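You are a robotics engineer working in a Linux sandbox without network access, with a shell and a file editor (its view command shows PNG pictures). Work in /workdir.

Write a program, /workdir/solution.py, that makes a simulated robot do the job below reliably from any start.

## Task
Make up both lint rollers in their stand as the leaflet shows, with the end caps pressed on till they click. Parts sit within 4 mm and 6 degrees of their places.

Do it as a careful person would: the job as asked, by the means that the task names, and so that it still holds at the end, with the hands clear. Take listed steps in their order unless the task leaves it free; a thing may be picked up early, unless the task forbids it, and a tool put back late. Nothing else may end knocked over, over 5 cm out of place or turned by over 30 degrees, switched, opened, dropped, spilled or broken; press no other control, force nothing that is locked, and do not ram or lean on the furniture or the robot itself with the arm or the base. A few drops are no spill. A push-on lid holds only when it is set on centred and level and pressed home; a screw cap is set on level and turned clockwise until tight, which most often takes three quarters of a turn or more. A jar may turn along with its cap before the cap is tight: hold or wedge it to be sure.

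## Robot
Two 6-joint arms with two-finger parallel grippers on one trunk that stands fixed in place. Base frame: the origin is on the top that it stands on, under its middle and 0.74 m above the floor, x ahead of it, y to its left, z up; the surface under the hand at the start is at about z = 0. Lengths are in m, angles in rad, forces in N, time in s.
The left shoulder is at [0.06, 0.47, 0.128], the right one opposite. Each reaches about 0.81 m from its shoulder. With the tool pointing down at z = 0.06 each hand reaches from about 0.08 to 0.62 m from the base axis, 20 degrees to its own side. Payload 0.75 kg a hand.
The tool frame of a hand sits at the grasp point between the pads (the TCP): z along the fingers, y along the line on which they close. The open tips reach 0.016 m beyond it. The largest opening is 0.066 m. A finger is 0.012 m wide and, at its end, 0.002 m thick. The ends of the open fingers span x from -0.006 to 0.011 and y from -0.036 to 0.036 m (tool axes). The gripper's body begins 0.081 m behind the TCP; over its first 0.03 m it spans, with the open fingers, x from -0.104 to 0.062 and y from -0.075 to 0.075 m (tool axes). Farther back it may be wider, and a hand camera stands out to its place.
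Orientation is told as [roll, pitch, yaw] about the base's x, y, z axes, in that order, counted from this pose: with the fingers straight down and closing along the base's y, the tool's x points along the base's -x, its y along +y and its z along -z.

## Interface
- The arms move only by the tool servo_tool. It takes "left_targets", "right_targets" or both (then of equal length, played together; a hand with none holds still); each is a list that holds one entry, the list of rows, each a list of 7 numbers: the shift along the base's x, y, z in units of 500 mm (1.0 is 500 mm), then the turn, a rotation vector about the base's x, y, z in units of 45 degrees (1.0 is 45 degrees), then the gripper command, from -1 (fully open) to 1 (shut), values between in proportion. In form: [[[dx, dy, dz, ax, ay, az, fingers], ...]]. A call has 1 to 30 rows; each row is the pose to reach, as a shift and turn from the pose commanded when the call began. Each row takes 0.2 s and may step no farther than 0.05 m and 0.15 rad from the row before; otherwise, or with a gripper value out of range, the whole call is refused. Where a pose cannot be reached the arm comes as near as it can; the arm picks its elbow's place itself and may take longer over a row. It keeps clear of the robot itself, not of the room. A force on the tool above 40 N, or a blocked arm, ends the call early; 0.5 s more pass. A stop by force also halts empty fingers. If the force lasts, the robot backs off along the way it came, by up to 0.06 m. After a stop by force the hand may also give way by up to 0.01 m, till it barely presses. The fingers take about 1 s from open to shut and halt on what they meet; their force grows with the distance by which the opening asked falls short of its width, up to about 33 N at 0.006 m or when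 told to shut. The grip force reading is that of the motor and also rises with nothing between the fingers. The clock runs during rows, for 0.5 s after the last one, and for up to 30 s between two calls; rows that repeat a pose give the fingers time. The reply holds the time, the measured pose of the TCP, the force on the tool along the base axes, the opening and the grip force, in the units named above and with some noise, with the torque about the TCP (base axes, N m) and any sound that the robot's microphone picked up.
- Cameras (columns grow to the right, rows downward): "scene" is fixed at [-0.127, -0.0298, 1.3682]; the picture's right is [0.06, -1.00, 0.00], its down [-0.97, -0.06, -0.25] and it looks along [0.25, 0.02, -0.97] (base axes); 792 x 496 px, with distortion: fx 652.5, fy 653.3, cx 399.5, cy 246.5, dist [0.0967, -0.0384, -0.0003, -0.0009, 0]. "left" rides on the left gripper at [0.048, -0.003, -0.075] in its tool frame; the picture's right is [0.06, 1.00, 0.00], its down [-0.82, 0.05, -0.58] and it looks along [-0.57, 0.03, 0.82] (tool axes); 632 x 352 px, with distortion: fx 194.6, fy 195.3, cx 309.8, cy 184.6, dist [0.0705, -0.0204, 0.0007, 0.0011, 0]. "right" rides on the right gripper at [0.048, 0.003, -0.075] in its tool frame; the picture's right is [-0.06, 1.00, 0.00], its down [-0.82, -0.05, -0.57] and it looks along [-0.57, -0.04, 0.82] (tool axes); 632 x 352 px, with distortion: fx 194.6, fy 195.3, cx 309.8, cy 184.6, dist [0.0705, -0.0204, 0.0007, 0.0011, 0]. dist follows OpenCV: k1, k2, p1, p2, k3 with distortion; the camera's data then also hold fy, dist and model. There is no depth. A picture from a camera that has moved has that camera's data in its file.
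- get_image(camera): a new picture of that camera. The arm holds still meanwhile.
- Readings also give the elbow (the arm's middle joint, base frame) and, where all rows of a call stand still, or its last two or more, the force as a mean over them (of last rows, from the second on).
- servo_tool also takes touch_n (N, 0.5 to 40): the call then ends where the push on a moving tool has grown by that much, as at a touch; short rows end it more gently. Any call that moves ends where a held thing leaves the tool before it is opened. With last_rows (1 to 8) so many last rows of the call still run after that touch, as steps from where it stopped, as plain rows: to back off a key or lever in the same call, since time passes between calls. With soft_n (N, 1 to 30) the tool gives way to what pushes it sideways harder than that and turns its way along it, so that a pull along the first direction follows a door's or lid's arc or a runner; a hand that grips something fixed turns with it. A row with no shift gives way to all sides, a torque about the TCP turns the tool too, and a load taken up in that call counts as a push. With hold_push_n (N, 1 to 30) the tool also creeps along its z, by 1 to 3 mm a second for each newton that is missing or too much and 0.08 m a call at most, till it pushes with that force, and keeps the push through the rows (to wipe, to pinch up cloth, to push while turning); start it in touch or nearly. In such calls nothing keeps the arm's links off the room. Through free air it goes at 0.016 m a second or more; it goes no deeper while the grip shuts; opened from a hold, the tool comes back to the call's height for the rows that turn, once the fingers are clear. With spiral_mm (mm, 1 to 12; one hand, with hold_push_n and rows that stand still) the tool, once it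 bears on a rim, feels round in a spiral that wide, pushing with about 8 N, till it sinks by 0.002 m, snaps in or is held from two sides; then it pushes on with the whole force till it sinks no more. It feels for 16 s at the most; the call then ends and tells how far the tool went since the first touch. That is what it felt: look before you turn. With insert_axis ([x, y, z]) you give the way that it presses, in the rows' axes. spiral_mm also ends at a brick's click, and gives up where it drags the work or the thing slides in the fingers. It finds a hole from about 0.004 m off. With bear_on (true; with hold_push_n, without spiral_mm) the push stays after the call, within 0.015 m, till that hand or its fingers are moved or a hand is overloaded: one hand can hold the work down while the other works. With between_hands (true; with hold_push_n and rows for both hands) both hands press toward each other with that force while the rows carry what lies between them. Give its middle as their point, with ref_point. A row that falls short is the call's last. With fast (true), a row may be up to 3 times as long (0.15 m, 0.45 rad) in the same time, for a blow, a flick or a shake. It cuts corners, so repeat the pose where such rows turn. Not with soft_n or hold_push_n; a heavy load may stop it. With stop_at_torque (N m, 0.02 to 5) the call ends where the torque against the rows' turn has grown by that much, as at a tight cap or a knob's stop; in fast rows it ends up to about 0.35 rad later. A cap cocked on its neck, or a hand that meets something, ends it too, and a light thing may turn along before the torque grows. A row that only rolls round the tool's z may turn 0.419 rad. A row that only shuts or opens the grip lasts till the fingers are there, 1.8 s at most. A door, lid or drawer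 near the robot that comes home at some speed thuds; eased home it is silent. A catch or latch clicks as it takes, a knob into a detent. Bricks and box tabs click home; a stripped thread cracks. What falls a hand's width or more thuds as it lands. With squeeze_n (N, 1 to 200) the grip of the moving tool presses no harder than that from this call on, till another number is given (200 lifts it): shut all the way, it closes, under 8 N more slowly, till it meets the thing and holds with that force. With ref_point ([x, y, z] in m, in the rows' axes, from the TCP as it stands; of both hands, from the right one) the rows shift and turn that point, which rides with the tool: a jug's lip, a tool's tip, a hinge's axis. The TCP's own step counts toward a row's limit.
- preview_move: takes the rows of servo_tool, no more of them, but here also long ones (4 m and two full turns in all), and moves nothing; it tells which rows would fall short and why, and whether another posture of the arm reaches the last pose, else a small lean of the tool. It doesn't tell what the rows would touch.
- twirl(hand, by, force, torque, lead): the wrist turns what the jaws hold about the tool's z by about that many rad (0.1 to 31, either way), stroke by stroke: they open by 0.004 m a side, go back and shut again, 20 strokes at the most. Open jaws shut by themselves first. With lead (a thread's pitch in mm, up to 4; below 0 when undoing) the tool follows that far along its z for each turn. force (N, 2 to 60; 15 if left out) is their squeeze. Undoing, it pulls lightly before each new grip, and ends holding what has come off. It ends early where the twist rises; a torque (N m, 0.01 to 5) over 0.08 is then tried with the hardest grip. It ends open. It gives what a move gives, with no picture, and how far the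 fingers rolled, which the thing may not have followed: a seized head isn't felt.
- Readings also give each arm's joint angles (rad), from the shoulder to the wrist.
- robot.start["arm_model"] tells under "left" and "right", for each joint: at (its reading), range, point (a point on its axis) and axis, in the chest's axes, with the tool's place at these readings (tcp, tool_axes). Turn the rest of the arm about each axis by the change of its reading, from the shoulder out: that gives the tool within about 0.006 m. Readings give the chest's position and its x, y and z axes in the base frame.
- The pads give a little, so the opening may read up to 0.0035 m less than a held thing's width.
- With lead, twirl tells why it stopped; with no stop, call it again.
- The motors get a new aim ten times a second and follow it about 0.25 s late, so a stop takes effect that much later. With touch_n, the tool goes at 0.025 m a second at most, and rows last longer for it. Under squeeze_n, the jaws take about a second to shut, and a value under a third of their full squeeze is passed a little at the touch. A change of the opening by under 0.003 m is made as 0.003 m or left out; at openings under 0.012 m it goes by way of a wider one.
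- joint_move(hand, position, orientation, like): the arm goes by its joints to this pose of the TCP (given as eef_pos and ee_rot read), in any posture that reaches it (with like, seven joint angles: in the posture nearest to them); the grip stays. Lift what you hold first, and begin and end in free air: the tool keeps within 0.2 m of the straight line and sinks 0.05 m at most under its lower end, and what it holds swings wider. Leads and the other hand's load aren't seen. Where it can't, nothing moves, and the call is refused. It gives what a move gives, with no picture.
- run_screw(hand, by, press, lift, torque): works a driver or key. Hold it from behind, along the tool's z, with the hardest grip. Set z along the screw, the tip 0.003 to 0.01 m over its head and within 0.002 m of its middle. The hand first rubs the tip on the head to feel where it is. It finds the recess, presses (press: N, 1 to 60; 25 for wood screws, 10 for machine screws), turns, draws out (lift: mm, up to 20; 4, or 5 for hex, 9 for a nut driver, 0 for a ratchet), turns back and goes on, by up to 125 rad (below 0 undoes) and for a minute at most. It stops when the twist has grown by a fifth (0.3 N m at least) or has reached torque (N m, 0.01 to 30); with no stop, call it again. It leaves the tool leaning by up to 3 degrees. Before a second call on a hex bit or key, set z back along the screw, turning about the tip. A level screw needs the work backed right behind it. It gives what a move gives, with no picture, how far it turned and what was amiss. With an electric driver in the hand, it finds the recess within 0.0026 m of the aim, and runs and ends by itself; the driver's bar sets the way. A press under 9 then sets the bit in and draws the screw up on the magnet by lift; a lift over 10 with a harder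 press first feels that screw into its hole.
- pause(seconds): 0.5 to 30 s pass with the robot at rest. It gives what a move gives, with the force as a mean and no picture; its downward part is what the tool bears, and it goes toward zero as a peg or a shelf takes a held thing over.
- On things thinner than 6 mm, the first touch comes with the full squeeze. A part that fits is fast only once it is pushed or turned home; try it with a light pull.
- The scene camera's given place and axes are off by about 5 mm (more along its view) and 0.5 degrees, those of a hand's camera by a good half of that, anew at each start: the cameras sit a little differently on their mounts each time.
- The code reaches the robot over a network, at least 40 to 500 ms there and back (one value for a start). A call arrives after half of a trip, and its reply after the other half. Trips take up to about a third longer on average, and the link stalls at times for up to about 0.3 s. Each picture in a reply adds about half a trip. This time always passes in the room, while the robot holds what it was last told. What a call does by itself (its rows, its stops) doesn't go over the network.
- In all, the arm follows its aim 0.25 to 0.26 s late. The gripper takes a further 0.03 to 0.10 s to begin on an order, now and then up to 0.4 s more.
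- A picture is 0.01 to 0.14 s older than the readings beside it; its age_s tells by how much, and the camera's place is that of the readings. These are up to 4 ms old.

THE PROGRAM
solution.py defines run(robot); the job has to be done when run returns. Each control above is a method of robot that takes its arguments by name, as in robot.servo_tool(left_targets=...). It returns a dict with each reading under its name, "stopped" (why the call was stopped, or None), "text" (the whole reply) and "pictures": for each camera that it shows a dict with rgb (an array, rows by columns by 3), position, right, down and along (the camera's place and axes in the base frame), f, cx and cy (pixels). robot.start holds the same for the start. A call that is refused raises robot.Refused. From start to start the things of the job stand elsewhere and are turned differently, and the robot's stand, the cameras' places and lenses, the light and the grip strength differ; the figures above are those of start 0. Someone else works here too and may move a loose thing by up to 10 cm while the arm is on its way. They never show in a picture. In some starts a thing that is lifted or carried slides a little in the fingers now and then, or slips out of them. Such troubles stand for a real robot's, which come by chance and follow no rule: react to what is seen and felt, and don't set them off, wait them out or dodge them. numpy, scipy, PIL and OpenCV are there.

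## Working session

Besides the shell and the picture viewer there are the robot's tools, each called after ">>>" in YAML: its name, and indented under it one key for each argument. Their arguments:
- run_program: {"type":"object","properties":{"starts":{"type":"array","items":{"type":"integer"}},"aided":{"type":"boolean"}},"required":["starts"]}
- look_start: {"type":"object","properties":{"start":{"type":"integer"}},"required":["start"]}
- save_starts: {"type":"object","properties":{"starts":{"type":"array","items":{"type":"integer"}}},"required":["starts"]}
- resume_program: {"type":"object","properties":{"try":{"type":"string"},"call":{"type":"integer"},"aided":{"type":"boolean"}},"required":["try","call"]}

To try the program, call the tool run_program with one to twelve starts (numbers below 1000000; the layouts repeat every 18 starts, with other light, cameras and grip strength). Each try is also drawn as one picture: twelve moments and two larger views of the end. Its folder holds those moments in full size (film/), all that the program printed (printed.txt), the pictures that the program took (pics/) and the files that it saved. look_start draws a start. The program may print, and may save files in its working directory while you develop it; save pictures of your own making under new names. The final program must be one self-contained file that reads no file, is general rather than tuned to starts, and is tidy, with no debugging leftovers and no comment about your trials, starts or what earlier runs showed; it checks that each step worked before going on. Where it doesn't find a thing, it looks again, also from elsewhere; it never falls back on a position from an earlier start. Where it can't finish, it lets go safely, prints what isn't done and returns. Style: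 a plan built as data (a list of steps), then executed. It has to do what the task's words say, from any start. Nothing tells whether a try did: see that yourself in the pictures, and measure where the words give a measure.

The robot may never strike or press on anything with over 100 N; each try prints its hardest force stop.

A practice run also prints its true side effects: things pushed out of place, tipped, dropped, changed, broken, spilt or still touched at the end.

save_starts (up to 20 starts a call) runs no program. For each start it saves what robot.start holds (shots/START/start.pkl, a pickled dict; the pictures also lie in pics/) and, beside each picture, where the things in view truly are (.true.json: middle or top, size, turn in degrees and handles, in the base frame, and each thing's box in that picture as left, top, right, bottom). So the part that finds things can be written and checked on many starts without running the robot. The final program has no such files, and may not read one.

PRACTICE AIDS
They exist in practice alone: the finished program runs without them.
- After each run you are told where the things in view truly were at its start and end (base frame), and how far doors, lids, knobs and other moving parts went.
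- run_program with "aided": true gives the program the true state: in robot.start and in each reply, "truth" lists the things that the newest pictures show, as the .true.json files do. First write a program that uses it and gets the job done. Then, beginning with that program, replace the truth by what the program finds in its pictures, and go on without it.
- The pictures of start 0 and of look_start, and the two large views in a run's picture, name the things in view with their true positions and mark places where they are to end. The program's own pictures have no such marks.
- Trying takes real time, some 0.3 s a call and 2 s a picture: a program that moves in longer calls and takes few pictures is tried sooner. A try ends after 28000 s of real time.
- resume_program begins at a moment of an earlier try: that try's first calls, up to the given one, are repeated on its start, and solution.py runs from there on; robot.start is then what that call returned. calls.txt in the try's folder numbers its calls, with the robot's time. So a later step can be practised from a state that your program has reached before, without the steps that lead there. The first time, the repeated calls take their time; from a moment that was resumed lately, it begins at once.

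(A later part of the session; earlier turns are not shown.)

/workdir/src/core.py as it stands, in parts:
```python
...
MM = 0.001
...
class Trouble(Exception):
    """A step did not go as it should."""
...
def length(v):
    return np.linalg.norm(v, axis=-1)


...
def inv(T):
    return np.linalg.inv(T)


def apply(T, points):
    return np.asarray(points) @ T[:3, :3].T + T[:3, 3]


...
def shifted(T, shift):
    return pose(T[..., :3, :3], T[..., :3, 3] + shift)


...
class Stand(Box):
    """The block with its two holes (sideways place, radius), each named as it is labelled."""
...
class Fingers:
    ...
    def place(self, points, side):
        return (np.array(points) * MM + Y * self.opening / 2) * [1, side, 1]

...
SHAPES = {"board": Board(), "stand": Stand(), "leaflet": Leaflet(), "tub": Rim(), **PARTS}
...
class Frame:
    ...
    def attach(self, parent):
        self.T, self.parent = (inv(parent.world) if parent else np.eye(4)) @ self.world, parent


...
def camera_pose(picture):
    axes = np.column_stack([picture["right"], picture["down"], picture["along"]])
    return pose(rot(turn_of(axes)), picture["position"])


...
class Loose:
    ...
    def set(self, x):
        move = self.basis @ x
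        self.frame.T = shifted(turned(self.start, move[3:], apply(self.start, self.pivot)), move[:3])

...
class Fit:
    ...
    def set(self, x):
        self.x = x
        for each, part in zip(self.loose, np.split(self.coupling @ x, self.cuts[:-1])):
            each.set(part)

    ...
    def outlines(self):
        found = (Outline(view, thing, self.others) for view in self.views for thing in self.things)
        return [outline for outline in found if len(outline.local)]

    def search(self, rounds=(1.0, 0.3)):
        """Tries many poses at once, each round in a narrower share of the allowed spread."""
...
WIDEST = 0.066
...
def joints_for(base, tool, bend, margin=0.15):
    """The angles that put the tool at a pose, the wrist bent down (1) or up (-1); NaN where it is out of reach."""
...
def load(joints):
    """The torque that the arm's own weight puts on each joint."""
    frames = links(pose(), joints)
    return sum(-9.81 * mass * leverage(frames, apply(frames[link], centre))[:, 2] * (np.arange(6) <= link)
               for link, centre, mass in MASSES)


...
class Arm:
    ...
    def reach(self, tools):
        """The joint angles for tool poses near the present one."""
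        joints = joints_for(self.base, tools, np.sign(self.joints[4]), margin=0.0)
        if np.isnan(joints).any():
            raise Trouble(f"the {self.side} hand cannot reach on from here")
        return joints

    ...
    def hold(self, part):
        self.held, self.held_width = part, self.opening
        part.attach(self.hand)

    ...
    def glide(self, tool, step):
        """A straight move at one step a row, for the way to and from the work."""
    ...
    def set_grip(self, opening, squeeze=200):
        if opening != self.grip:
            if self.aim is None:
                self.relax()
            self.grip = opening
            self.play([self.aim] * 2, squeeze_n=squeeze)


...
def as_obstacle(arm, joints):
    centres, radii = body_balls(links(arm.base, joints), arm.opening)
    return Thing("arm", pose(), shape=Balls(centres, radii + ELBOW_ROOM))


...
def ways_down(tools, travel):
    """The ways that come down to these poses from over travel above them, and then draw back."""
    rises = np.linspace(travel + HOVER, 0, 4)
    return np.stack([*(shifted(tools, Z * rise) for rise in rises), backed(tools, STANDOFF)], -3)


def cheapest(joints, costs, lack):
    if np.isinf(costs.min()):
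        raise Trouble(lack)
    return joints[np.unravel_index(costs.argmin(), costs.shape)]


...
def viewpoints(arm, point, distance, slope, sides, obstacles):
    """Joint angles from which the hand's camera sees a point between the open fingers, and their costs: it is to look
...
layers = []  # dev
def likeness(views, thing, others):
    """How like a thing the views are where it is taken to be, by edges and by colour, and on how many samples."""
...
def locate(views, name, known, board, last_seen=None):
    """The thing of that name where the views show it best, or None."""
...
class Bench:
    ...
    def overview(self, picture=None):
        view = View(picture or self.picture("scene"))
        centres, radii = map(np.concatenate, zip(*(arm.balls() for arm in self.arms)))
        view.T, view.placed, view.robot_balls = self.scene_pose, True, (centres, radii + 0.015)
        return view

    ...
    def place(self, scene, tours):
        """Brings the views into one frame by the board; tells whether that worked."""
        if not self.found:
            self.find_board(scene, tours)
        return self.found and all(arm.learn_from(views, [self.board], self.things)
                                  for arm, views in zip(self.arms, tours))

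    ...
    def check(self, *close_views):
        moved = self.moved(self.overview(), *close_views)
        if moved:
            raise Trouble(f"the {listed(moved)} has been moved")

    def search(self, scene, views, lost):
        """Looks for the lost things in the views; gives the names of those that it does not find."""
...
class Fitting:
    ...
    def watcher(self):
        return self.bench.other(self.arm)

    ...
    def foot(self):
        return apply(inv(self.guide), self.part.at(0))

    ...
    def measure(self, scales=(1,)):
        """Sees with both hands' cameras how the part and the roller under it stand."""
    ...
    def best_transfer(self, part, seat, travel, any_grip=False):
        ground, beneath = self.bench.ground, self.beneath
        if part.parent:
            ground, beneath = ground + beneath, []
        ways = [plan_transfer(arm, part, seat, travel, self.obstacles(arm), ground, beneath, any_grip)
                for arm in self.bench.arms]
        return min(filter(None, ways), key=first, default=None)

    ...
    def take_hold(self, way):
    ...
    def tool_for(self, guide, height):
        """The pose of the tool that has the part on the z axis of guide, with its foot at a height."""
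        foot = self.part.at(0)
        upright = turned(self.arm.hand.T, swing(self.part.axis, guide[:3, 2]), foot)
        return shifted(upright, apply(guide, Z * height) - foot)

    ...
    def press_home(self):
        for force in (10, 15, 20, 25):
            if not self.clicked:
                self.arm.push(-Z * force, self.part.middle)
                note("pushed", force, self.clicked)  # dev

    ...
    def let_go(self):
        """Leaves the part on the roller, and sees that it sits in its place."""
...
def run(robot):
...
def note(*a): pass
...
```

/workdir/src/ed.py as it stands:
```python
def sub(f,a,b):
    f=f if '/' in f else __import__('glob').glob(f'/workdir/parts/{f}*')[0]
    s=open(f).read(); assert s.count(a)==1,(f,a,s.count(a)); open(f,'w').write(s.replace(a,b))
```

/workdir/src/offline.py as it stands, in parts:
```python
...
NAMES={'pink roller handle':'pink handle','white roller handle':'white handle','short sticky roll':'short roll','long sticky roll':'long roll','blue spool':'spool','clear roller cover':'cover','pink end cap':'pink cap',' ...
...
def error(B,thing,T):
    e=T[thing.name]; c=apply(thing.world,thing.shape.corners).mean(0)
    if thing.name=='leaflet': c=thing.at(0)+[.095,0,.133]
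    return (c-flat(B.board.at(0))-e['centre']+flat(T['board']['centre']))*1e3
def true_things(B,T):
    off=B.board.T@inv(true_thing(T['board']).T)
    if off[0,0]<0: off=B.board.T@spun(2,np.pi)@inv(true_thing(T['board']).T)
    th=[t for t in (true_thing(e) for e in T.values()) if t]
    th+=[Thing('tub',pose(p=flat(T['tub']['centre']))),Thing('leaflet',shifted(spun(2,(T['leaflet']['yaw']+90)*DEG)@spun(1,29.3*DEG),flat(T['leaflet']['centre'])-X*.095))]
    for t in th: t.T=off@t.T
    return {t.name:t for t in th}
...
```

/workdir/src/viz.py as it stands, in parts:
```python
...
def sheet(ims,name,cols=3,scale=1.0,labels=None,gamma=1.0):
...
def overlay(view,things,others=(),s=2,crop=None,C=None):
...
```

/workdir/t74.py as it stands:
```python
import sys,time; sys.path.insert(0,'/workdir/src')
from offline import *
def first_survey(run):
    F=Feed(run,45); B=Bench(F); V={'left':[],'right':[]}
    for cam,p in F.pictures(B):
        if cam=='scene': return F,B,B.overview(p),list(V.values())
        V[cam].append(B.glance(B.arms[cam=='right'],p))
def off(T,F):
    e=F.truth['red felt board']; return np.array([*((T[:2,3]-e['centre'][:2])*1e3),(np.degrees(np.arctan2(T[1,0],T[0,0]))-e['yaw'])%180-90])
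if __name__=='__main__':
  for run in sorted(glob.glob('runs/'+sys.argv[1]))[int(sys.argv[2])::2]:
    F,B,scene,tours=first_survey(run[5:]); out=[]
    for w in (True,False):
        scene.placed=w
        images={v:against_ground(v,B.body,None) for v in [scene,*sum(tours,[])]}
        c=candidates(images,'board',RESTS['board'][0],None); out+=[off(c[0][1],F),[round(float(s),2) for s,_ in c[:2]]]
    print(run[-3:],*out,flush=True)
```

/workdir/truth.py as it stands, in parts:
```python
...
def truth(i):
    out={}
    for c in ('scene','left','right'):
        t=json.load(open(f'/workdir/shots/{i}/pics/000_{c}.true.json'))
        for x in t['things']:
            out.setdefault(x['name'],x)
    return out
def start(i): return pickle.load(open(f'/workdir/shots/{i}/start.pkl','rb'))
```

```bash
cd /workdir && export OMP_NUM_THREADS=1 OPENBLAS_NUM_THREADS=1 && cat > t78.py <<'EOF'
import sys,time,json,glob; sys.path.insert(0,'/workdir/src')
from offline import *
import viz
def pic(f):
    p=json.load(open(f[:-3]+'json')); p['rgb']=cv2.imread(f)[...,::-1].copy(); return p
class PF:
    def __init__(s,run):
        n=run.split('start')[-1]; s.start=pickle.load(open(f'shots/{n}/start.pkl','rb')); s.truth={}
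        for f in glob.glob(f'shots/{n}/pics/*.true.json'):
            j=json.load(open(f))
            for e in (j if isinstance(j,list) else j['things']): s.truth[e['name']]=e
def glance(B,side,p):
    a=B.arms[side=='right']; T=shifted(camera_pose(p),-a.told_offset)@inv(a.told_mount)
    q=[joints_for(a.shoulder,T,b,0.0) for b in (1,-1)]; a.reading=q[0] if np.isfinite(q[0]).all() else q[1]
    return B.glance(a,p)
def surveys(run):
    F=PF(run); B=Bench(F); V={'left':[],'right':[]}
    for f in sorted(glob.glob(f'runs/{run}/pics/*.png'))[3:]:
        cam=f.split('_')[-1][:-4]
        if cam=='scene':
            yield F,B,B.overview(pic(f)),list(V.values()); V={'left':[],'right':[]}
        else: V[cam].append(glance(B,cam,pic(f)))
if __name__=='__main__':
    core.note=lambda *a: print(*a)
    F,B,scene,tours=next(surveys(sys.argv[1])); print(B.place(scene,tours))
    views=sum(tours,[]); lost=B.search(scene,views,set(SHAPES)-{'board'}); print(lost)
    T={NAMES[n]:e for n,e in F.truth.items() if n in NAMES}
    print({n:error(B,t,T) for n,t in B.found.items() if n in T})
    B.robot=None
    for a in B.arms: a.robot=None
    pickle.dump((B,[scene,*views],T),open(f'/tmp/placed_{sys.argv[1]}.pkl','wb'))
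    name=sys.argv[2]; t=true_things(B,T)[name]
    print(locate([scene,*views],name,B.things,B.board))
    for m,th in locate.results: print(round(m,2),th.middle*1e3,th.axis)
    print('true',t.middle*1e3,likeness([scene,*views],t,B.things))
    viz.sheet([viz.overlay(v,[t],B.things,4,(t.middle,32)) for v in [scene,*views]]+[viz.overlay(v,[],B.things,4,(t.middle,32)) for v in [scene,*views[6:]]],'a',5)
    viz.sheet([np.uint8(np.clip(l,0,1)*255) for l in core.layers[-4:]],'b',2,2)
EOF
python3 t78.py 028_start204 "short roll"
```

```text
True
found stand [ 367.7   68.8    8. ] [ 0.  0.  1.] [0.84, 0.84, 0.75, 0.75, 0.46]
found leaflet [ 544.5   69.6    0. ] [ 0.5  0.   0.9] [0.73, 0.73, 0.72, 0.71, 0.5]
found tub [ 446.6 -454.     0. ] [ 0.  0.  1.] [0.65, 0.65, 0.65, 0.65, 0.55]
found spool [ 465.1  407.5    8. ] [ 0.  0.  1.] [0.72, 0.72, 0.3, 0.3, 0.3]
found pink handle [ 288.1 -130.4   30. ] [ 1.  0.  0.] [0.8, 0.8, 0.64, 0.63, 0.62]
closedness pink cap 0 [ 0.]
closedness pink cap 0.016 [  0.    6.2  20.7  17.   13.3  22.8  25.8  27.2  21.8]
found pink cap [ 318.  -194.7    8. ] [ 0.  0.  1.] [0.77, 0.77, 0.49, 0.47, 0.47]
found white handle [ 257.2  270.1   37.5] [ 1. -0.  0.] [0.83, 0.82, 0.55, 0.54, 0.51]
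found long roll [ 537.4  348.1   19.5] [ 1.  0.  0.] [0.79, 0.78, 0.78, 0.78, 0.35]
closedness white cap 0 [ 0.]
closedness white cap 0.016 [  0.    5.4  21.4  22.6  25.8  15.8]
found white cap [ 248.5  373.4    8. ] [ 0.  0.  1.] [0.84, 0.84, 0.55, 0.51, 0.49]
found cover [268.8  -2.2   8. ] [ 0.  0.  1.] [0.75, 0.74, 0.42, 0.41, 0.41]
{'short roll'}
{'board': array([  0.,   0., -25.]), 'stand': array([-0.6,  0. , -0. ]), 'leaflet': array([ 1.2,  0.9,  0. ]), 'tub': array([ 3.3, -2.7, 40. ]), 'spool': array([-0.2, -0.3,  0. ]), 'pink handle': array([ 0.3,  0.3,  0. ]), 'pink cap': array([-0.3, -0.5,  0. ]), 'white handle': array([-1.1, -0.1,  0.5]), 'long roll': array([ 1.1,  1.4, -0.5]), 'white cap': array([-0.8,  0.7,  0. ]), 'cover': array([-0.5,  0. ,  0. ])}
None
0.0 [ 466.1  407.9   40. ] [ 0.  0.  1.]
0.18 [ 483.3  444.5   32. ] [ 0.  0.  1.]
0.24 [ 523.7 -194.    35.4] [ 0.3  0.   0.9]
0.0 [ 625.3  347.1   32. ] [ 0.  0.  1.]
0.13 [285.9 -39.1  40. ] [ 0.  0.  1.]
0.0 [ 272.4  265.1   40. ] [ 0.  0.  1.]
0.24 [ 305.6 -446.5   32. ] [ 0.  0.  1.]
0.13 [ -1.  365.6  32. ] [ 0.  0.  1.]
0.16 [ 209.9 -489.9   32. ] [ 0.  0.  1.]
0.15 [ -2.4 338.4  32. ] [ 0.  0.  1.]
0.25 [ 673.6  292.6   32. ] [ 0.  0.  1.]
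0.24 [ 302.7 -491.8   32. ] [ 0.  0.  1.]
0.14 [346.1 -71.7  24.1] [-0.8  0.7  0. ]
0.14 [346.  -71.7  24.1] [ 0.8 -0.7  0. ]
0.14 [359.8 -66.2  24.1] [-0. -1.  0.]
0.14 [359.8 -66.2  24.1] [ 0.  1.  0.]
0.14 [297.2 -51.9  24.1] [-0.8  0.7  0. ]
0.14 [297.2 -51.8  24.1] [ 0.8 -0.7  0. ]
0.24 [ 307.1 -491.8   32. ] [ 0.  0.  1.]
0.26 [ 676.4  289.2   32. ] [ 0.  0.  1.]
true [ 500.6 -166.1   40. ] (0.612529077205341, 444)
```

View /workdir/pics/a.png

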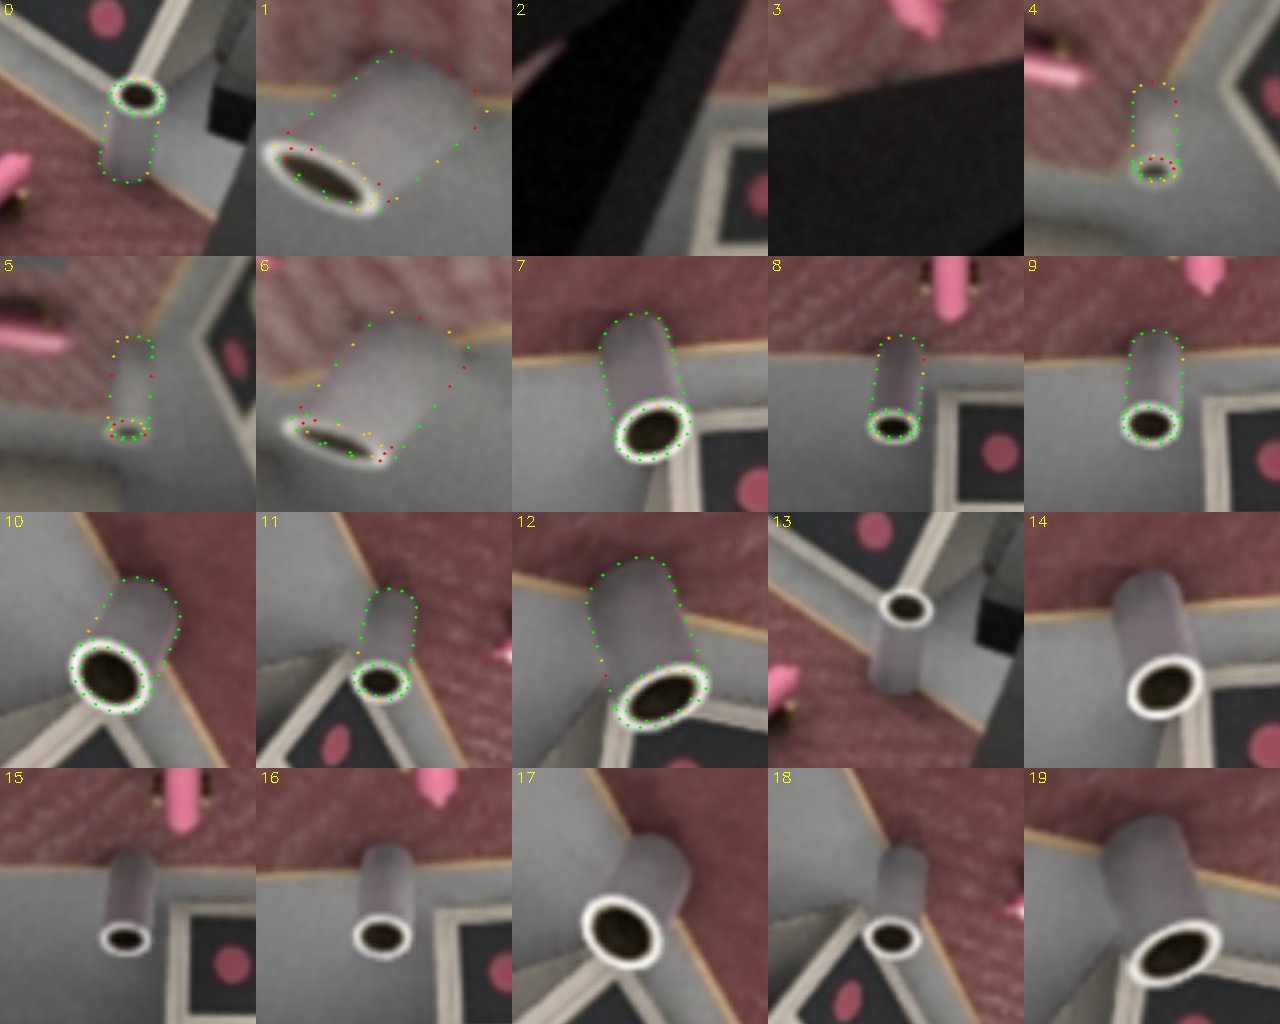

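View /workdir/pics/b.png

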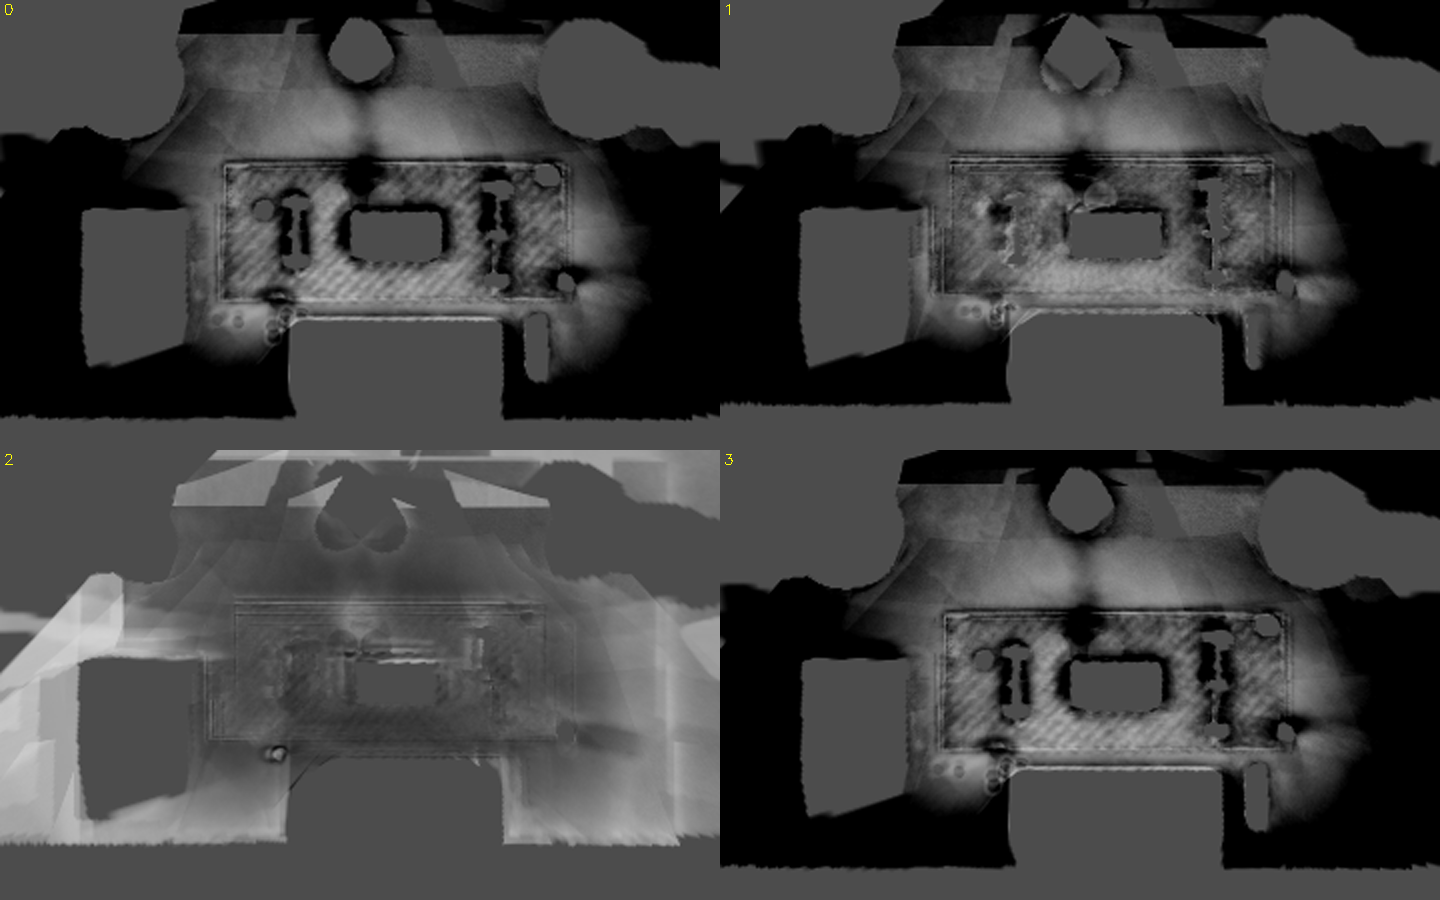

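```bash
cd /workdir && export OMP_NUM_THREADS=1 OPENBLAS_NUM_THREADS=1 && df -h /tmp | tail -1; free -g | head -2; ls /tmp/placed_* | wc -l; cat > t79.py <<'EOF'
# cache placed first surveys with true things
from t74 import *
from multiprocessing import Pool
import os
os.makedirs('/tmp/first',exist_ok=True)
def keep(tag,F,B,scene,tours):
    if not B.place(scene,tours): return print(tag,'NO BOARD')
    views=sum(tours,[]); lost=B.search(scene,views,set(SHAPES)-{'board'}); T={NAMES[n]:e for n,e in F.truth.items() if n in NAMES}
    B.robot=None
    for a in B.arms: a.robot=None
    for v in [scene,*views]: v.rgb=v.rgb.astype(np.float16)
    pickle.dump((B,[scene,*views],T),open(f'/tmp/first/{tag}.pkl','wb')); print(tag,lost,end='; ',flush=True)
def one(run):
    if os.path.exists(f'/tmp/first/{run[-3:]}.pkl'): return
    if os.path.exists(run+'/log.pkl'): keep(run[-3:],*first_survey(run[5:]))
    else:
        import t78; keep(run[-3:],*next(t78.surveys(run[5:])))
if __name__=='__main__':
    runs={r[-3:]:r for r in sorted(glob.glob('runs/0*_start???')) if r[5:8]>='015' and r[5:8] not in ('023','024','025') and (glob.glob(r+'/log.pkl') or glob.glob(f'shots/{r[-3:]}/start.pkl'))}
    print(len(runs))
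    Pool(2).map(one,list(runs.values()),1)
EOF
timeout 570 python3 t79.py
```

```text
/dev/vda        252G   17G   65G  21% /
               total        used        free      shared  buff/cache   available
Mem:               3           0           3           0           0           3
19
63
101 set(); 100 set(); 102 set(); 103 set(); 104 set(); 112 set(); 105 set(); 106 set(); 108 set(); 107 set(); 109 set(); 110 set(); 111 set(); 113 set(); 114 set(); 115 set(); 116 set(); 117 set(); 118 set(); 
```

>>> save_starts:
  starts: [200,201,202,206,208,209,210,211,212,213,214,215]

```text
shots/200: start.pkl, pics/000_scene.true.json, pics/000_right.true.json, pics/000_left.true.json
shots/201: start.pkl, pics/000_scene.true.json, pics/000_right.true.json, pics/000_left.true.json
shots/202: start.pkl, pics/000_scene.true.json, pics/000_right.true.json, pics/000_left.true.json
shots/206: start.pkl, pics/000_scene.true.json, pics/000_right.true.json, pics/000_left.true.json
shots/208: start.pkl, pics/000_scene.true.json, pics/000_right.true.json, pics/000_left.true.json
shots/209: start.pkl, pics/000_scene.true.json, pics/000_right.true.json, pics/000_left.true.json
shots/210: start.pkl, pics/000_scene.true.json, pics/000_right.true.json, pics/000_left.true.json
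shots/211: start.pkl, pics/000_scene.true.json, pics/000_right.true.json, pics/000_left.true.json
shots/212: start.pkl, pics/000_scene.true.json, pics/000_right.true.json, pics/000_left.true.json
shots/213: start.pkl, pics/000_scene.true.json, pics/000_right.true.json, pics/000_left.true.json
shots/214: start.pkl, pics/000_scene.true.json, pics/000_right.true.json, pics/000_left.true.json
shots/215: start.pkl, pics/000_scene.true.json, pics/000_right.true.json, pics/000_left.true.json
```

```bash
cd /workdir && export OMP_NUM_THREADS=1 OPENBLAS_NUM_THREADS=1 && pgrep -af t79; ls /tmp/first | wc -l; (nohup python3 t79.py > /tmp/t79.out 2>&1 &) ; sleep 1; grep -n "" runs/028_start205/calls.txt | tail -75 | awk '{printf "%s %s; ", $1,$4}'; ls runs/028_start205/pics/*.png | tail -32 | xargs -n1 basename | tr '\n' ' '
```

```text
19
437:437 get_image; 438:438 servo_tool; 439:439 servo_tool; 440:440 servo_tool; 441:441 servo_tool; 442:442 get_image; 443:443 get_image; 444:444 servo_tool; 445:445 get_image; 446:446 get_image; 447:447 servo_tool; 448:448 get_image; 449:449 get_image; 450:450 servo_tool; 451:451 get_image; 452:452 get_image; 453:453 servo_tool; 454:454 get_image; 455:455 get_image; 456:456 servo_tool; 457:457 servo_tool; 458:458 get_image; 459:459 get_image; 460:460 pause; 461:461 servo_tool; 462:462 get_image; 463:463 get_image; 464:464 get_image; 465:465 get_image; 466:466 get_image; 467:467 joint_move; 468:468 joint_move; 469:469 joint_move; 470:470 joint_move; 471:471 joint_move; 472:472 joint_move; 473:473 joint_move; 474:474 joint_move; 475:475 joint_move; 476:476 joint_move; 477:477 joint_move; 478:478 get_image; 479:479 joint_move; 480:480 get_image; 481:481 joint_move; 482:482 get_image; 483:483 joint_move; 484:484 joint_move; 485:485 joint_move; 486:486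 get_image; 487:487 joint_move; 488:488 get_image; 489:489 joint_move; 490:490 joint_move; 491:491 joint_move; 492:492 get_image; 493:493 joint_move; 494:494 joint_move; 495:495 get_image; 496:496 joint_move; 497:497 joint_move; 498:498 get_image; 499:499 joint_move; 500:500 get_image; 501:501 joint_move; 502:502 joint_move; 503:503 joint_move; 504:504 joint_move; 505:505 get_image; 506:506 joint_move; 507:507 get_image; 508:508 joint_move; 509:509 joint_move; 510:510 get_image; 511:511 get_image; 465_right.png 466_left.png 471_right.png 472_left.png 474_right.png 475_left.png 478_right.png 479_left.png 481_right.png 482_left.png 484_right.png 485_left.png 488_right.png 489_left.png 492_right.png 493_left.png 494_scene.png 495_left.png 496_right.png 508_left.png 510_left.png 512_left.png 516_left.png 518_left.png 522_left.png 525_right.png 529_right.png 531_right.png 536_right.png 538_right.png 541_right.png 542_scene.png 
```

View /workdir/runs/028_start205/film.png

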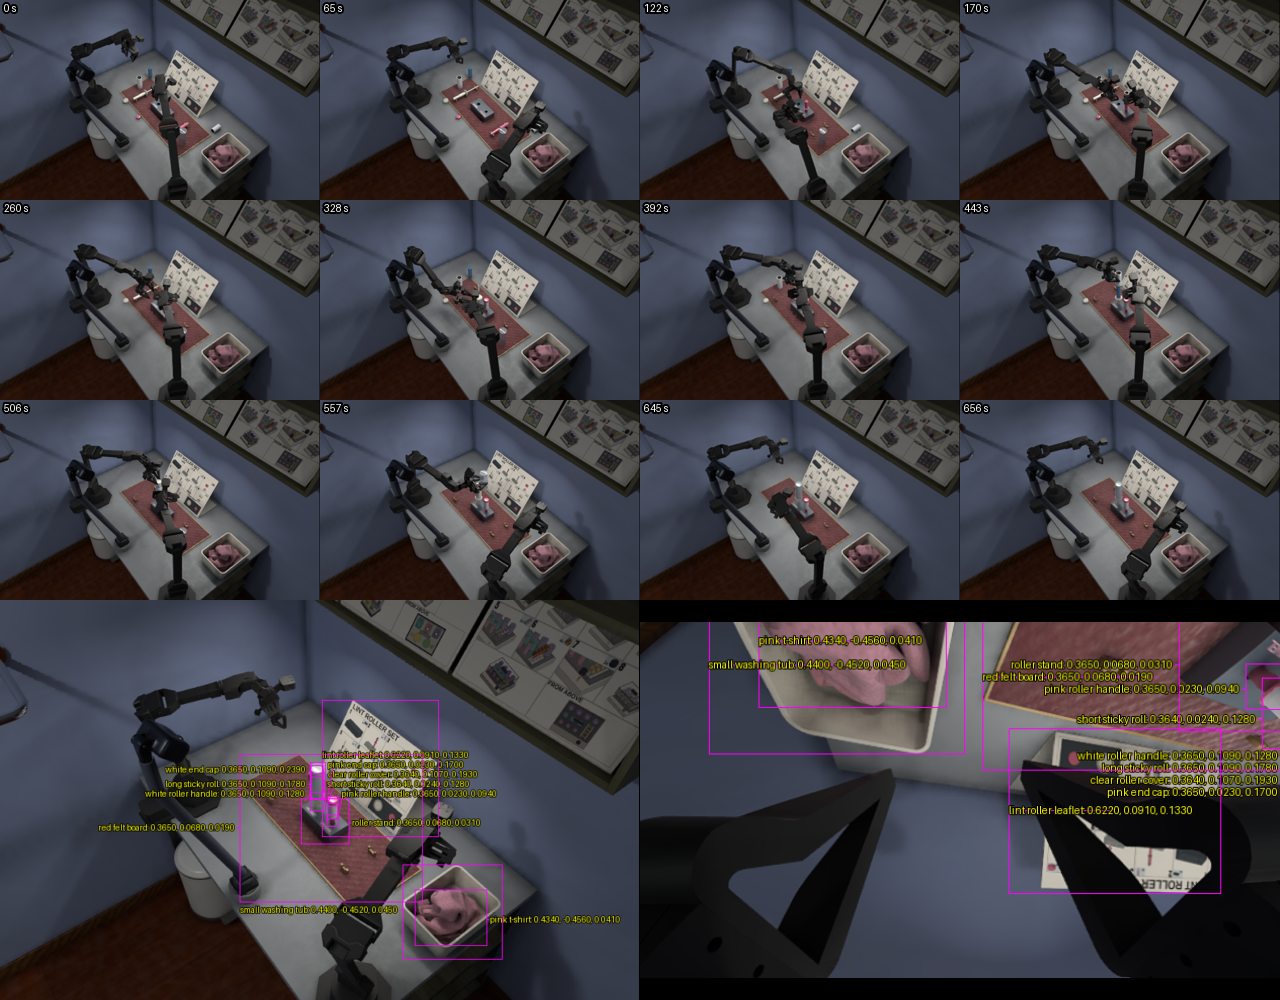

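```bash
cd /workdir && pgrep -af t79 | wc -l; cat /tmp/t79.out; python3 - <<'EOF'
import sys; sys.path.insert(0,'src')
import viz,cv2,numpy as np
fs=['475_left','479_left','482_left','485_left','489_left','493_left','474_right','478_right','481_right','484_right','488_right','492_right']
viz.sheet([cv2.imread(f'runs/028_start205/pics/{f}.png')[::-1,::-1,::-1][60:352,250:400] for f in fs],'a',6,1.6,fs,0.8)
EOF
```

```text
3
75
119 set(); 120 set(); 121 set(); 122 set(); 
```

View /workdir/pics/a.png

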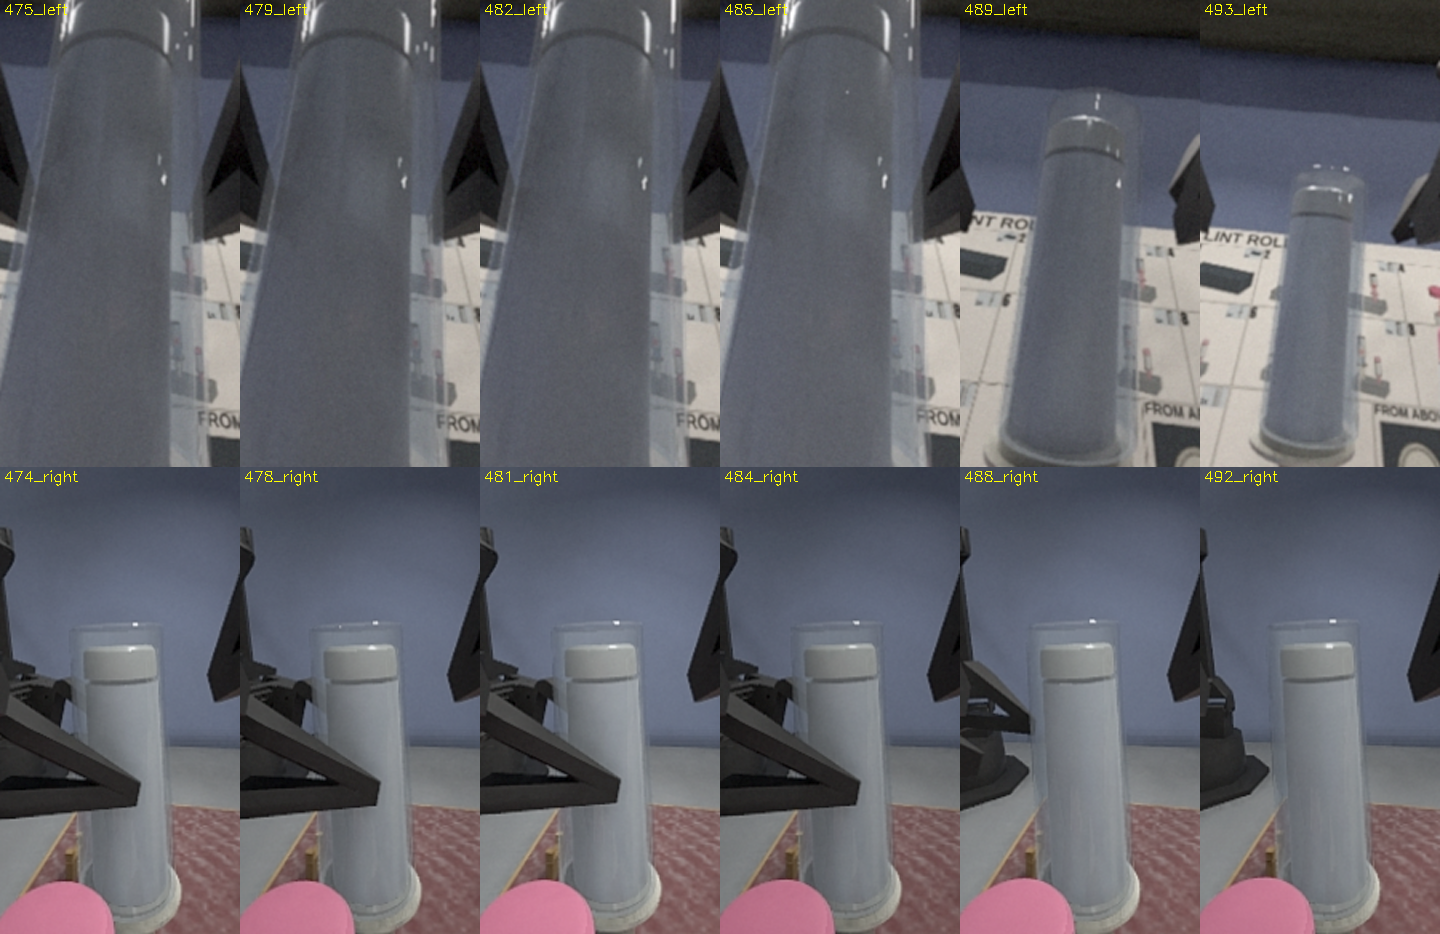

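```bash
cd /workdir && cat > t80.py <<'EOF'
import glob,re,sys,numpy as np
np.set_printoptions(precision=1,suppress=True,linewidth=250)
seat={'pink handle':0,'short roll':80,'white handle':0,'spool':112,'long roll':112,'cover':107}
for name in seat:
    last=[];go=[];many=[]
    for f in sorted(glob.glob('runs/'+sys.argv[1]+'/out.txt')):
        seq=[];on=False
        for l in open(f):
            w=l.split()
            if w[1]=='slide': on=True
            if w[1] in('plan','TROUBLE'): on=False
            if on and f'measure {name} foot' in l:
                v=np.array(re.search(r'foot \[(.*?)\]',l).group(1).split(),float)-[0,0,seat[name]]; seq.append([*v,float(re.search(r'like (\S+)',l).group(1))])
        if len(seq)>=2:
            last.append(seq[-2]); go.append(seq[-1])
            if len(seq)>2: many.append((f[14:17],np.round(np.array(seq)[:,2],1).tolist()))
    last,go=np.array(last),np.array(go)
    print(name,len(go),'\n held z',np.percentile(last[:,2],[0,5,50,90,95,100]),'xy',np.percentile(np.hypot(*last.T[:2]),[50,90,100]),'\n free z',np.percentile(go[:,2],[0,5,50,90,95,100]),'xy',np.percentile(np.hypot(*go.T[:2]),[50,90,100]),'like',np.percentile(go[:,3]*100,[0,5,50]),'\n',many)
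EOF
python3 t80.py '02[0167]_*'; cat /tmp/t79.out
```

```text
pink handle 42 
 held z [0.  0.1 0.6 1.  1.3 1.8] xy [0.8 1.3 1.5] 
 free z [0.3 0.4 0.6 0.7 0.8 0.9] xy [0.8 1.3 2.1] like [69.  71.  76.5] 
 []
short roll 42 
 held z [0.5 0.7 1.1 1.5 1.5 1.6] xy [0.8 1.4 2.3] 
 free z [0.3 0.4 0.8 1.2 1.3 1.5] xy [0.7 1.3 2. ] like [63. 65. 71.] 
 []
white handle 41 
 held z [-0.8 -0.6  0.1  0.6  0.7  1.7] xy [0.6 1.1 1.3] 
 free z [-0.5 -0.4 -0.2  0.   0.   0.2] xy [0.6 1.3 1.8] like [56. 61. 66.] 
 []
spool 41 
 held z [0.7 0.8 1.2 1.6 1.7 1.7] xy [0.8 1.3 1.6] 
 free z [0.3 0.3 0.7 1.1 1.2 1.4] xy [0.9 1.4 1.6] like [75. 76. 80.] 
 []
long roll 41 
 held z [0.4 0.9 1.5 1.9 1.9 2.2] xy [1.1 1.9 2.6] 
 free z [-0.3  0.3  0.7  1.3  1.5  1.6] xy [0.6 1.2 1.6] like [57. 59. 66.] 
 [('149', [3.8, 1.2, 0.7])]
cover 40 
 held z [-1.4 -1.  -0.1  0.5  0.6  1.3] xy [0.8 1.3 1.9] 
 free z [-2.4 -1.1 -0.1  0.4  0.4  0.7] xy [1.  1.9 3.3] like [45. 47. 58.] 
 [('128', [5.0, 0.1, -1.8]), ('151', [3.6, 4.6, 3.5, 5.8, 1.3, 0.7]), ('203', [5.6, -0.3, -0.3])]
75
119 set(); 120 set(); 121 set(); 122 set(); 123 set(); 124 set(); 
```

```bash
cd /workdir && python3 - <<'EOF'
import sys
sys.path.insert(0,'src')
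from ed import sub
sub('80','''# Heights count up from the bottom of the hole: where the part's foot meets what it goes onto, and where it ends.
Step = namedtuple("Step", "part hole onto mouth seat clicks")
PLAN = [
    Step("pink handle", "TRAVEL", None, Stand.depth, 0.0, False),
    Step("short roll", "TRAVEL", "pink handle", 0.146, 0.080, False),
    Step("pink cap", "TRAVEL", "pink handle", 0.155, 0.146, True),
    Step("white handle", "HOME", None, Stand.depth, 0.0, False),
    Step("spool", "HOME", "white handle", 0.224, 0.112, False),
    Step("long roll", "HOME", "spool", 0.214, 0.112, False),
    Step("white cap", "HOME", "white handle", 0.224, 0.215, True),
    Step("cover", "HOME", "white cap", 0.231, 0.107, False),
]
TRIES = 7
''','''# Heights count up from the bottom of the hole: where the part's foot meets what it goes onto, where it ends, and where
# on its way it has to get over a collar.
Step = namedtuple("Step", "part hole onto mouth seat collar clicks", defaults=[None, False])
PLAN = [
    Step("pink handle", "TRAVEL", None, Stand.depth, 0.0),
    Step("short roll", "TRAVEL", "pink handle", 0.146, 0.080),
    Step("pink cap", "TRAVEL", "pink handle", 0.155, 0.146, clicks=True),
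    Step("white handle", "HOME", None, Stand.depth, 0.0),
    Step("spool", "HOME", "white handle", 0.224, 0.112),
    Step("long roll", "HOME", "spool", 0.214, 0.112),
    Step("white cap", "HOME", "white handle", 0.224, 0.215, clicks=True),
    Step("cover", "HOME", "white cap", 0.231, 0.107, collar=0.113),
]
SEATED = 0.0027     # how far over its seat a part that is home may seem to be
TRIES = 7
''')
sub('80','''        self.arm, self.origin, self.goes, self.travel = bench.arms[0], None, 0, step.mouth - step.seat
''','''        self.arm, self.travel = bench.arms[0], step.mouth - step.seat
        self.origin, self.goes, self.sits = None, 0, False
''')
sub('80','''        arm.hold(part)
        bench.outlines.pop(part.name, None)
''','''        arm.hold(part)
        bench.outlines.pop(part.name, None)
        self.sits = False
''')
sub('80','''    def bring(self):
        """Carries the part to over its place, and brings the other hand to watch from the side."""
''','''    def watch(self, way):
        """Brings the other hand to watch from the side, clear of the joint angles that the working arm is to pass."""
        bench, arm = self.bench, self.arm
        mouth, side = apply(self.guide, Z * (self.step.mouth + 0.005)), arm.hand.T[:3, 1]
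        joints, costs = viewpoints(self.watcher, mouth, 0.17, 15 if self.roller else 40, [side, -side],
                                   [*bench.obstacles(), as_obstacle(arm, way)])
        self.watcher.set_grip(WIDEST)
        bench.go(self.watcher, cheapest(joints, costs, "there is nowhere to watch from"), wary=True)
        bench.check(*self.measure((1, 2, 4)))

    def bring(self):
        """Carries the part to over its place."""
''')
sub('80','''        mouth, side = apply(self.guide, Z * (self.step.mouth + 0.005)), arm.hand.T[:3, 1]
        joints, costs = viewpoints(self.watcher, mouth, 0.17, 15 if self.roller else 40, [side, -side],
                                   [*bench.obstacles(), as_obstacle(arm, way)])
        self.watcher.set_grip(WIDEST)
        bench.go(self.watcher, cheapest(joints, costs, "there is nowhere to watch from"), wary=True)
        bench.check(*self.measure((1, 2, 4)))
        way_on =''','''        self.watch(way)
        way_on =''')
sub('80','''    def start_on(self):
        """Lines the part up just over the mouth and lowers it a little; where it catches, lifts it and aims anew."""
        arm, mouth = self.arm, self.step.mouth
''','''    def take_again(self):
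        """Takes a fresh hold of a part that is on the roller, but may not be home."""
        way = self.best_transfer(self.part, self.seat, self.travel)
        if not way:
            raise Trouble(f"no hand can get at the {self.part.name}")
        self.take_hold(way)
        self.watch(self.arm.reach(ways_down(self.arm.hand.T, 0)))

    def start_on(self, mouth):
        """Lines the part up just over a mouth and lowers it a little; where it catches, lifts it and aims anew."""
        arm = self.arm
''')
sub('80','''    def slide_home(self):
        seat = self.step.seat
        for _ in range(9):
            height = max(self.foot[2] - 0.03, seat - 2 * MM)
            self.arm.glide(self.tool_for(self.hole, height), 3 * MM)
            note("slide", self.foot * 1e3, height)  # dev
            if self.foot[2] > height + 4 * MM or height < seat:
                self.measure((1, 2))
                if self.foot[2] < seat + 3.5 * MM:
                    return
        raise Trouble(f"the {self.part.name} does not slide home")
''','''    def slide_to(self, end):
        for _ in range(9):
            height = max(self.foot[2] - 0.03, end - 2 * MM)
            self.arm.glide(self.tool_for(self.hole, height), 3 * MM)
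            note("slide", self.foot * 1e3, height)  # dev
            if self.foot[2] > height + 4 * MM or height < end:
                self.measure((1, 2))
                if self.foot[2] < end + SEATED:
                    return
        raise Trouble(f"the {self.part.name} does not slide home")

    def slide_home(self):
        if self.step.collar:
            self.slide_to(self.step.collar + 8 * MM)
            self.start_on(self.step.collar)
        else:
            self.slide_to(self.step.seat)
''')
sub('80','''        if likeness(views, part, self.bench.things)[0] < 0.4 or length(self.foot - Z * seat) > 5 * MM:
            raise Trouble(f"the {part.name} does not sit in its place")
        part.T = shifted(part.T, Z * (seat - self.foot[2]))
        part.attach(self.carrier)

    def press_again(self):
        """Takes a fresh hold of a cap that sits loose on its pin, and presses it home."""
        way = self.best_transfer(self.part, self.seat, self.travel)
        if way:
            self.take_hold(way)
            self.press_home()
            self.let_go()
        if not self.clicked:
            raise Trouble(f"the {self.part.name} has not clicked")
''','''        off = self.foot - Z * seat
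        if likeness(views, part, self.bench.things)[0] < 0.4 or length(off) > 5 * MM or off[2] > SEATED:
            raise Trouble(f"the {part.name} does not sit in its place")
        part.T, self.sits = shifted(part.T, -Z * off), True
        part.attach(self.carrier)
''')
sub('80','''        if self.arm.held:
            drive_home = self.press_home if self.step.clicks else self.slide_home
            for action in (self.bring, self.start_on, drive_home, self.let_go):
                action()
        if self.step.clicks and not self.clicked:
            self.press_again()
''','''        if self.arm.held:
            self.bring()
            self.start_on(self.step.mouth)
        elif not self.done:
            self.take_again()
        if self.arm.held:
            (self.press_home if self.step.clicks else self.slide_home)()
            self.let_go()
        if not self.done:
            raise Trouble(f"the {self.part.name} has not clicked")
''')
sub('80','''    def obstacles(self, arm):
        """What an arm has''','''    @property
    def done(self):
        return self.sits and (self.clicked or not self.step.clicks)

    def obstacles(self, arm):
        """What an arm has''')
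EOF
python3 - <<'EOF'
import glob,re,numpy as np
for name,seat in (('pink cap',146),('white cap',215)):
    z=[]
    for f in sorted(glob.glob('/workdir/runs/02[0167]_*/out.txt')):
        L=[l for l in open(f) if f'measure {name} foot' in l]
        if L: z.append(float(re.search(r'foot \[(.*?)\]',L[-1]).group(1).split()[2])-seat)
    print(name,np.round(np.percentile(z,[0,5,50,95,100]),1))
EOF
sleep 500; cat /tmp/t79.out
```

```text
pink cap [-0.2 -0.1  0.4  0.7  0.8]
white cap [-0.8 -0.3  0.1  0.5  0.5]
75
119 set(); 120 set(); 121 set(); 122 set(); 123 set(); 124 set(); 126 set(); 125 set(); 127 set(); 128 set(); 130 set(); 131 set(); 132 set(); 133 set(); 134 set(); 135 set(); 136 set(); 200 set(); 201 set(); 202 set(); 
```

```bash
cd /workdir && grep -n -v "s get_image$\|s joint_move$\|s servo_tool$" runs/028_start207/calls.txt | cut -c1-200; python3 - <<'EOF'
import sys,glob; sys.path.insert(0,'src')
import viz,cv2,numpy as np
L=[l.split() for l in open('runs/028_start207/calls.txt')]
k=[i for i,l in enumerate(L) if l[3]=='pause'][0]
n=sum(l[3]=='get_image' for l in L[:k])
print([' '.join(l[:2]+l[3:4]) for l in L[k-16:k+3]])
fs=sorted(glob.glob('runs/028_start207/pics/*.png'))[3:][n-6:n+3]
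viz.sheet([cv2.resize(cv2.imread(f)[::-1,::-1,::-1],(632,352)) for f in fs],'a',3,0.75,[f[-14:-4] for f in fs],0.8)
EOF
```

```text
311:311 508.5 s pause
['295 478.6 joint_move', '296 480.1 joint_move', '297 481.6 servo_tool', '298 483.4 joint_move', '299 485.0 joint_move', '300 486.6 joint_move', '301 486.9 get_image', '302 488.3 joint_move', '303 488.6 get_image', '304 493.1 servo_tool', '305 493.4 get_image', '306 495.0 joint_move', '307 496.1 joint_move', '308 498.9 servo_tool', '309 502.6 servo_tool', '310 505.6 joint_move', '311 508.5 pause', '312 509.5 joint_move', '313 511.5 servo_tool']
```

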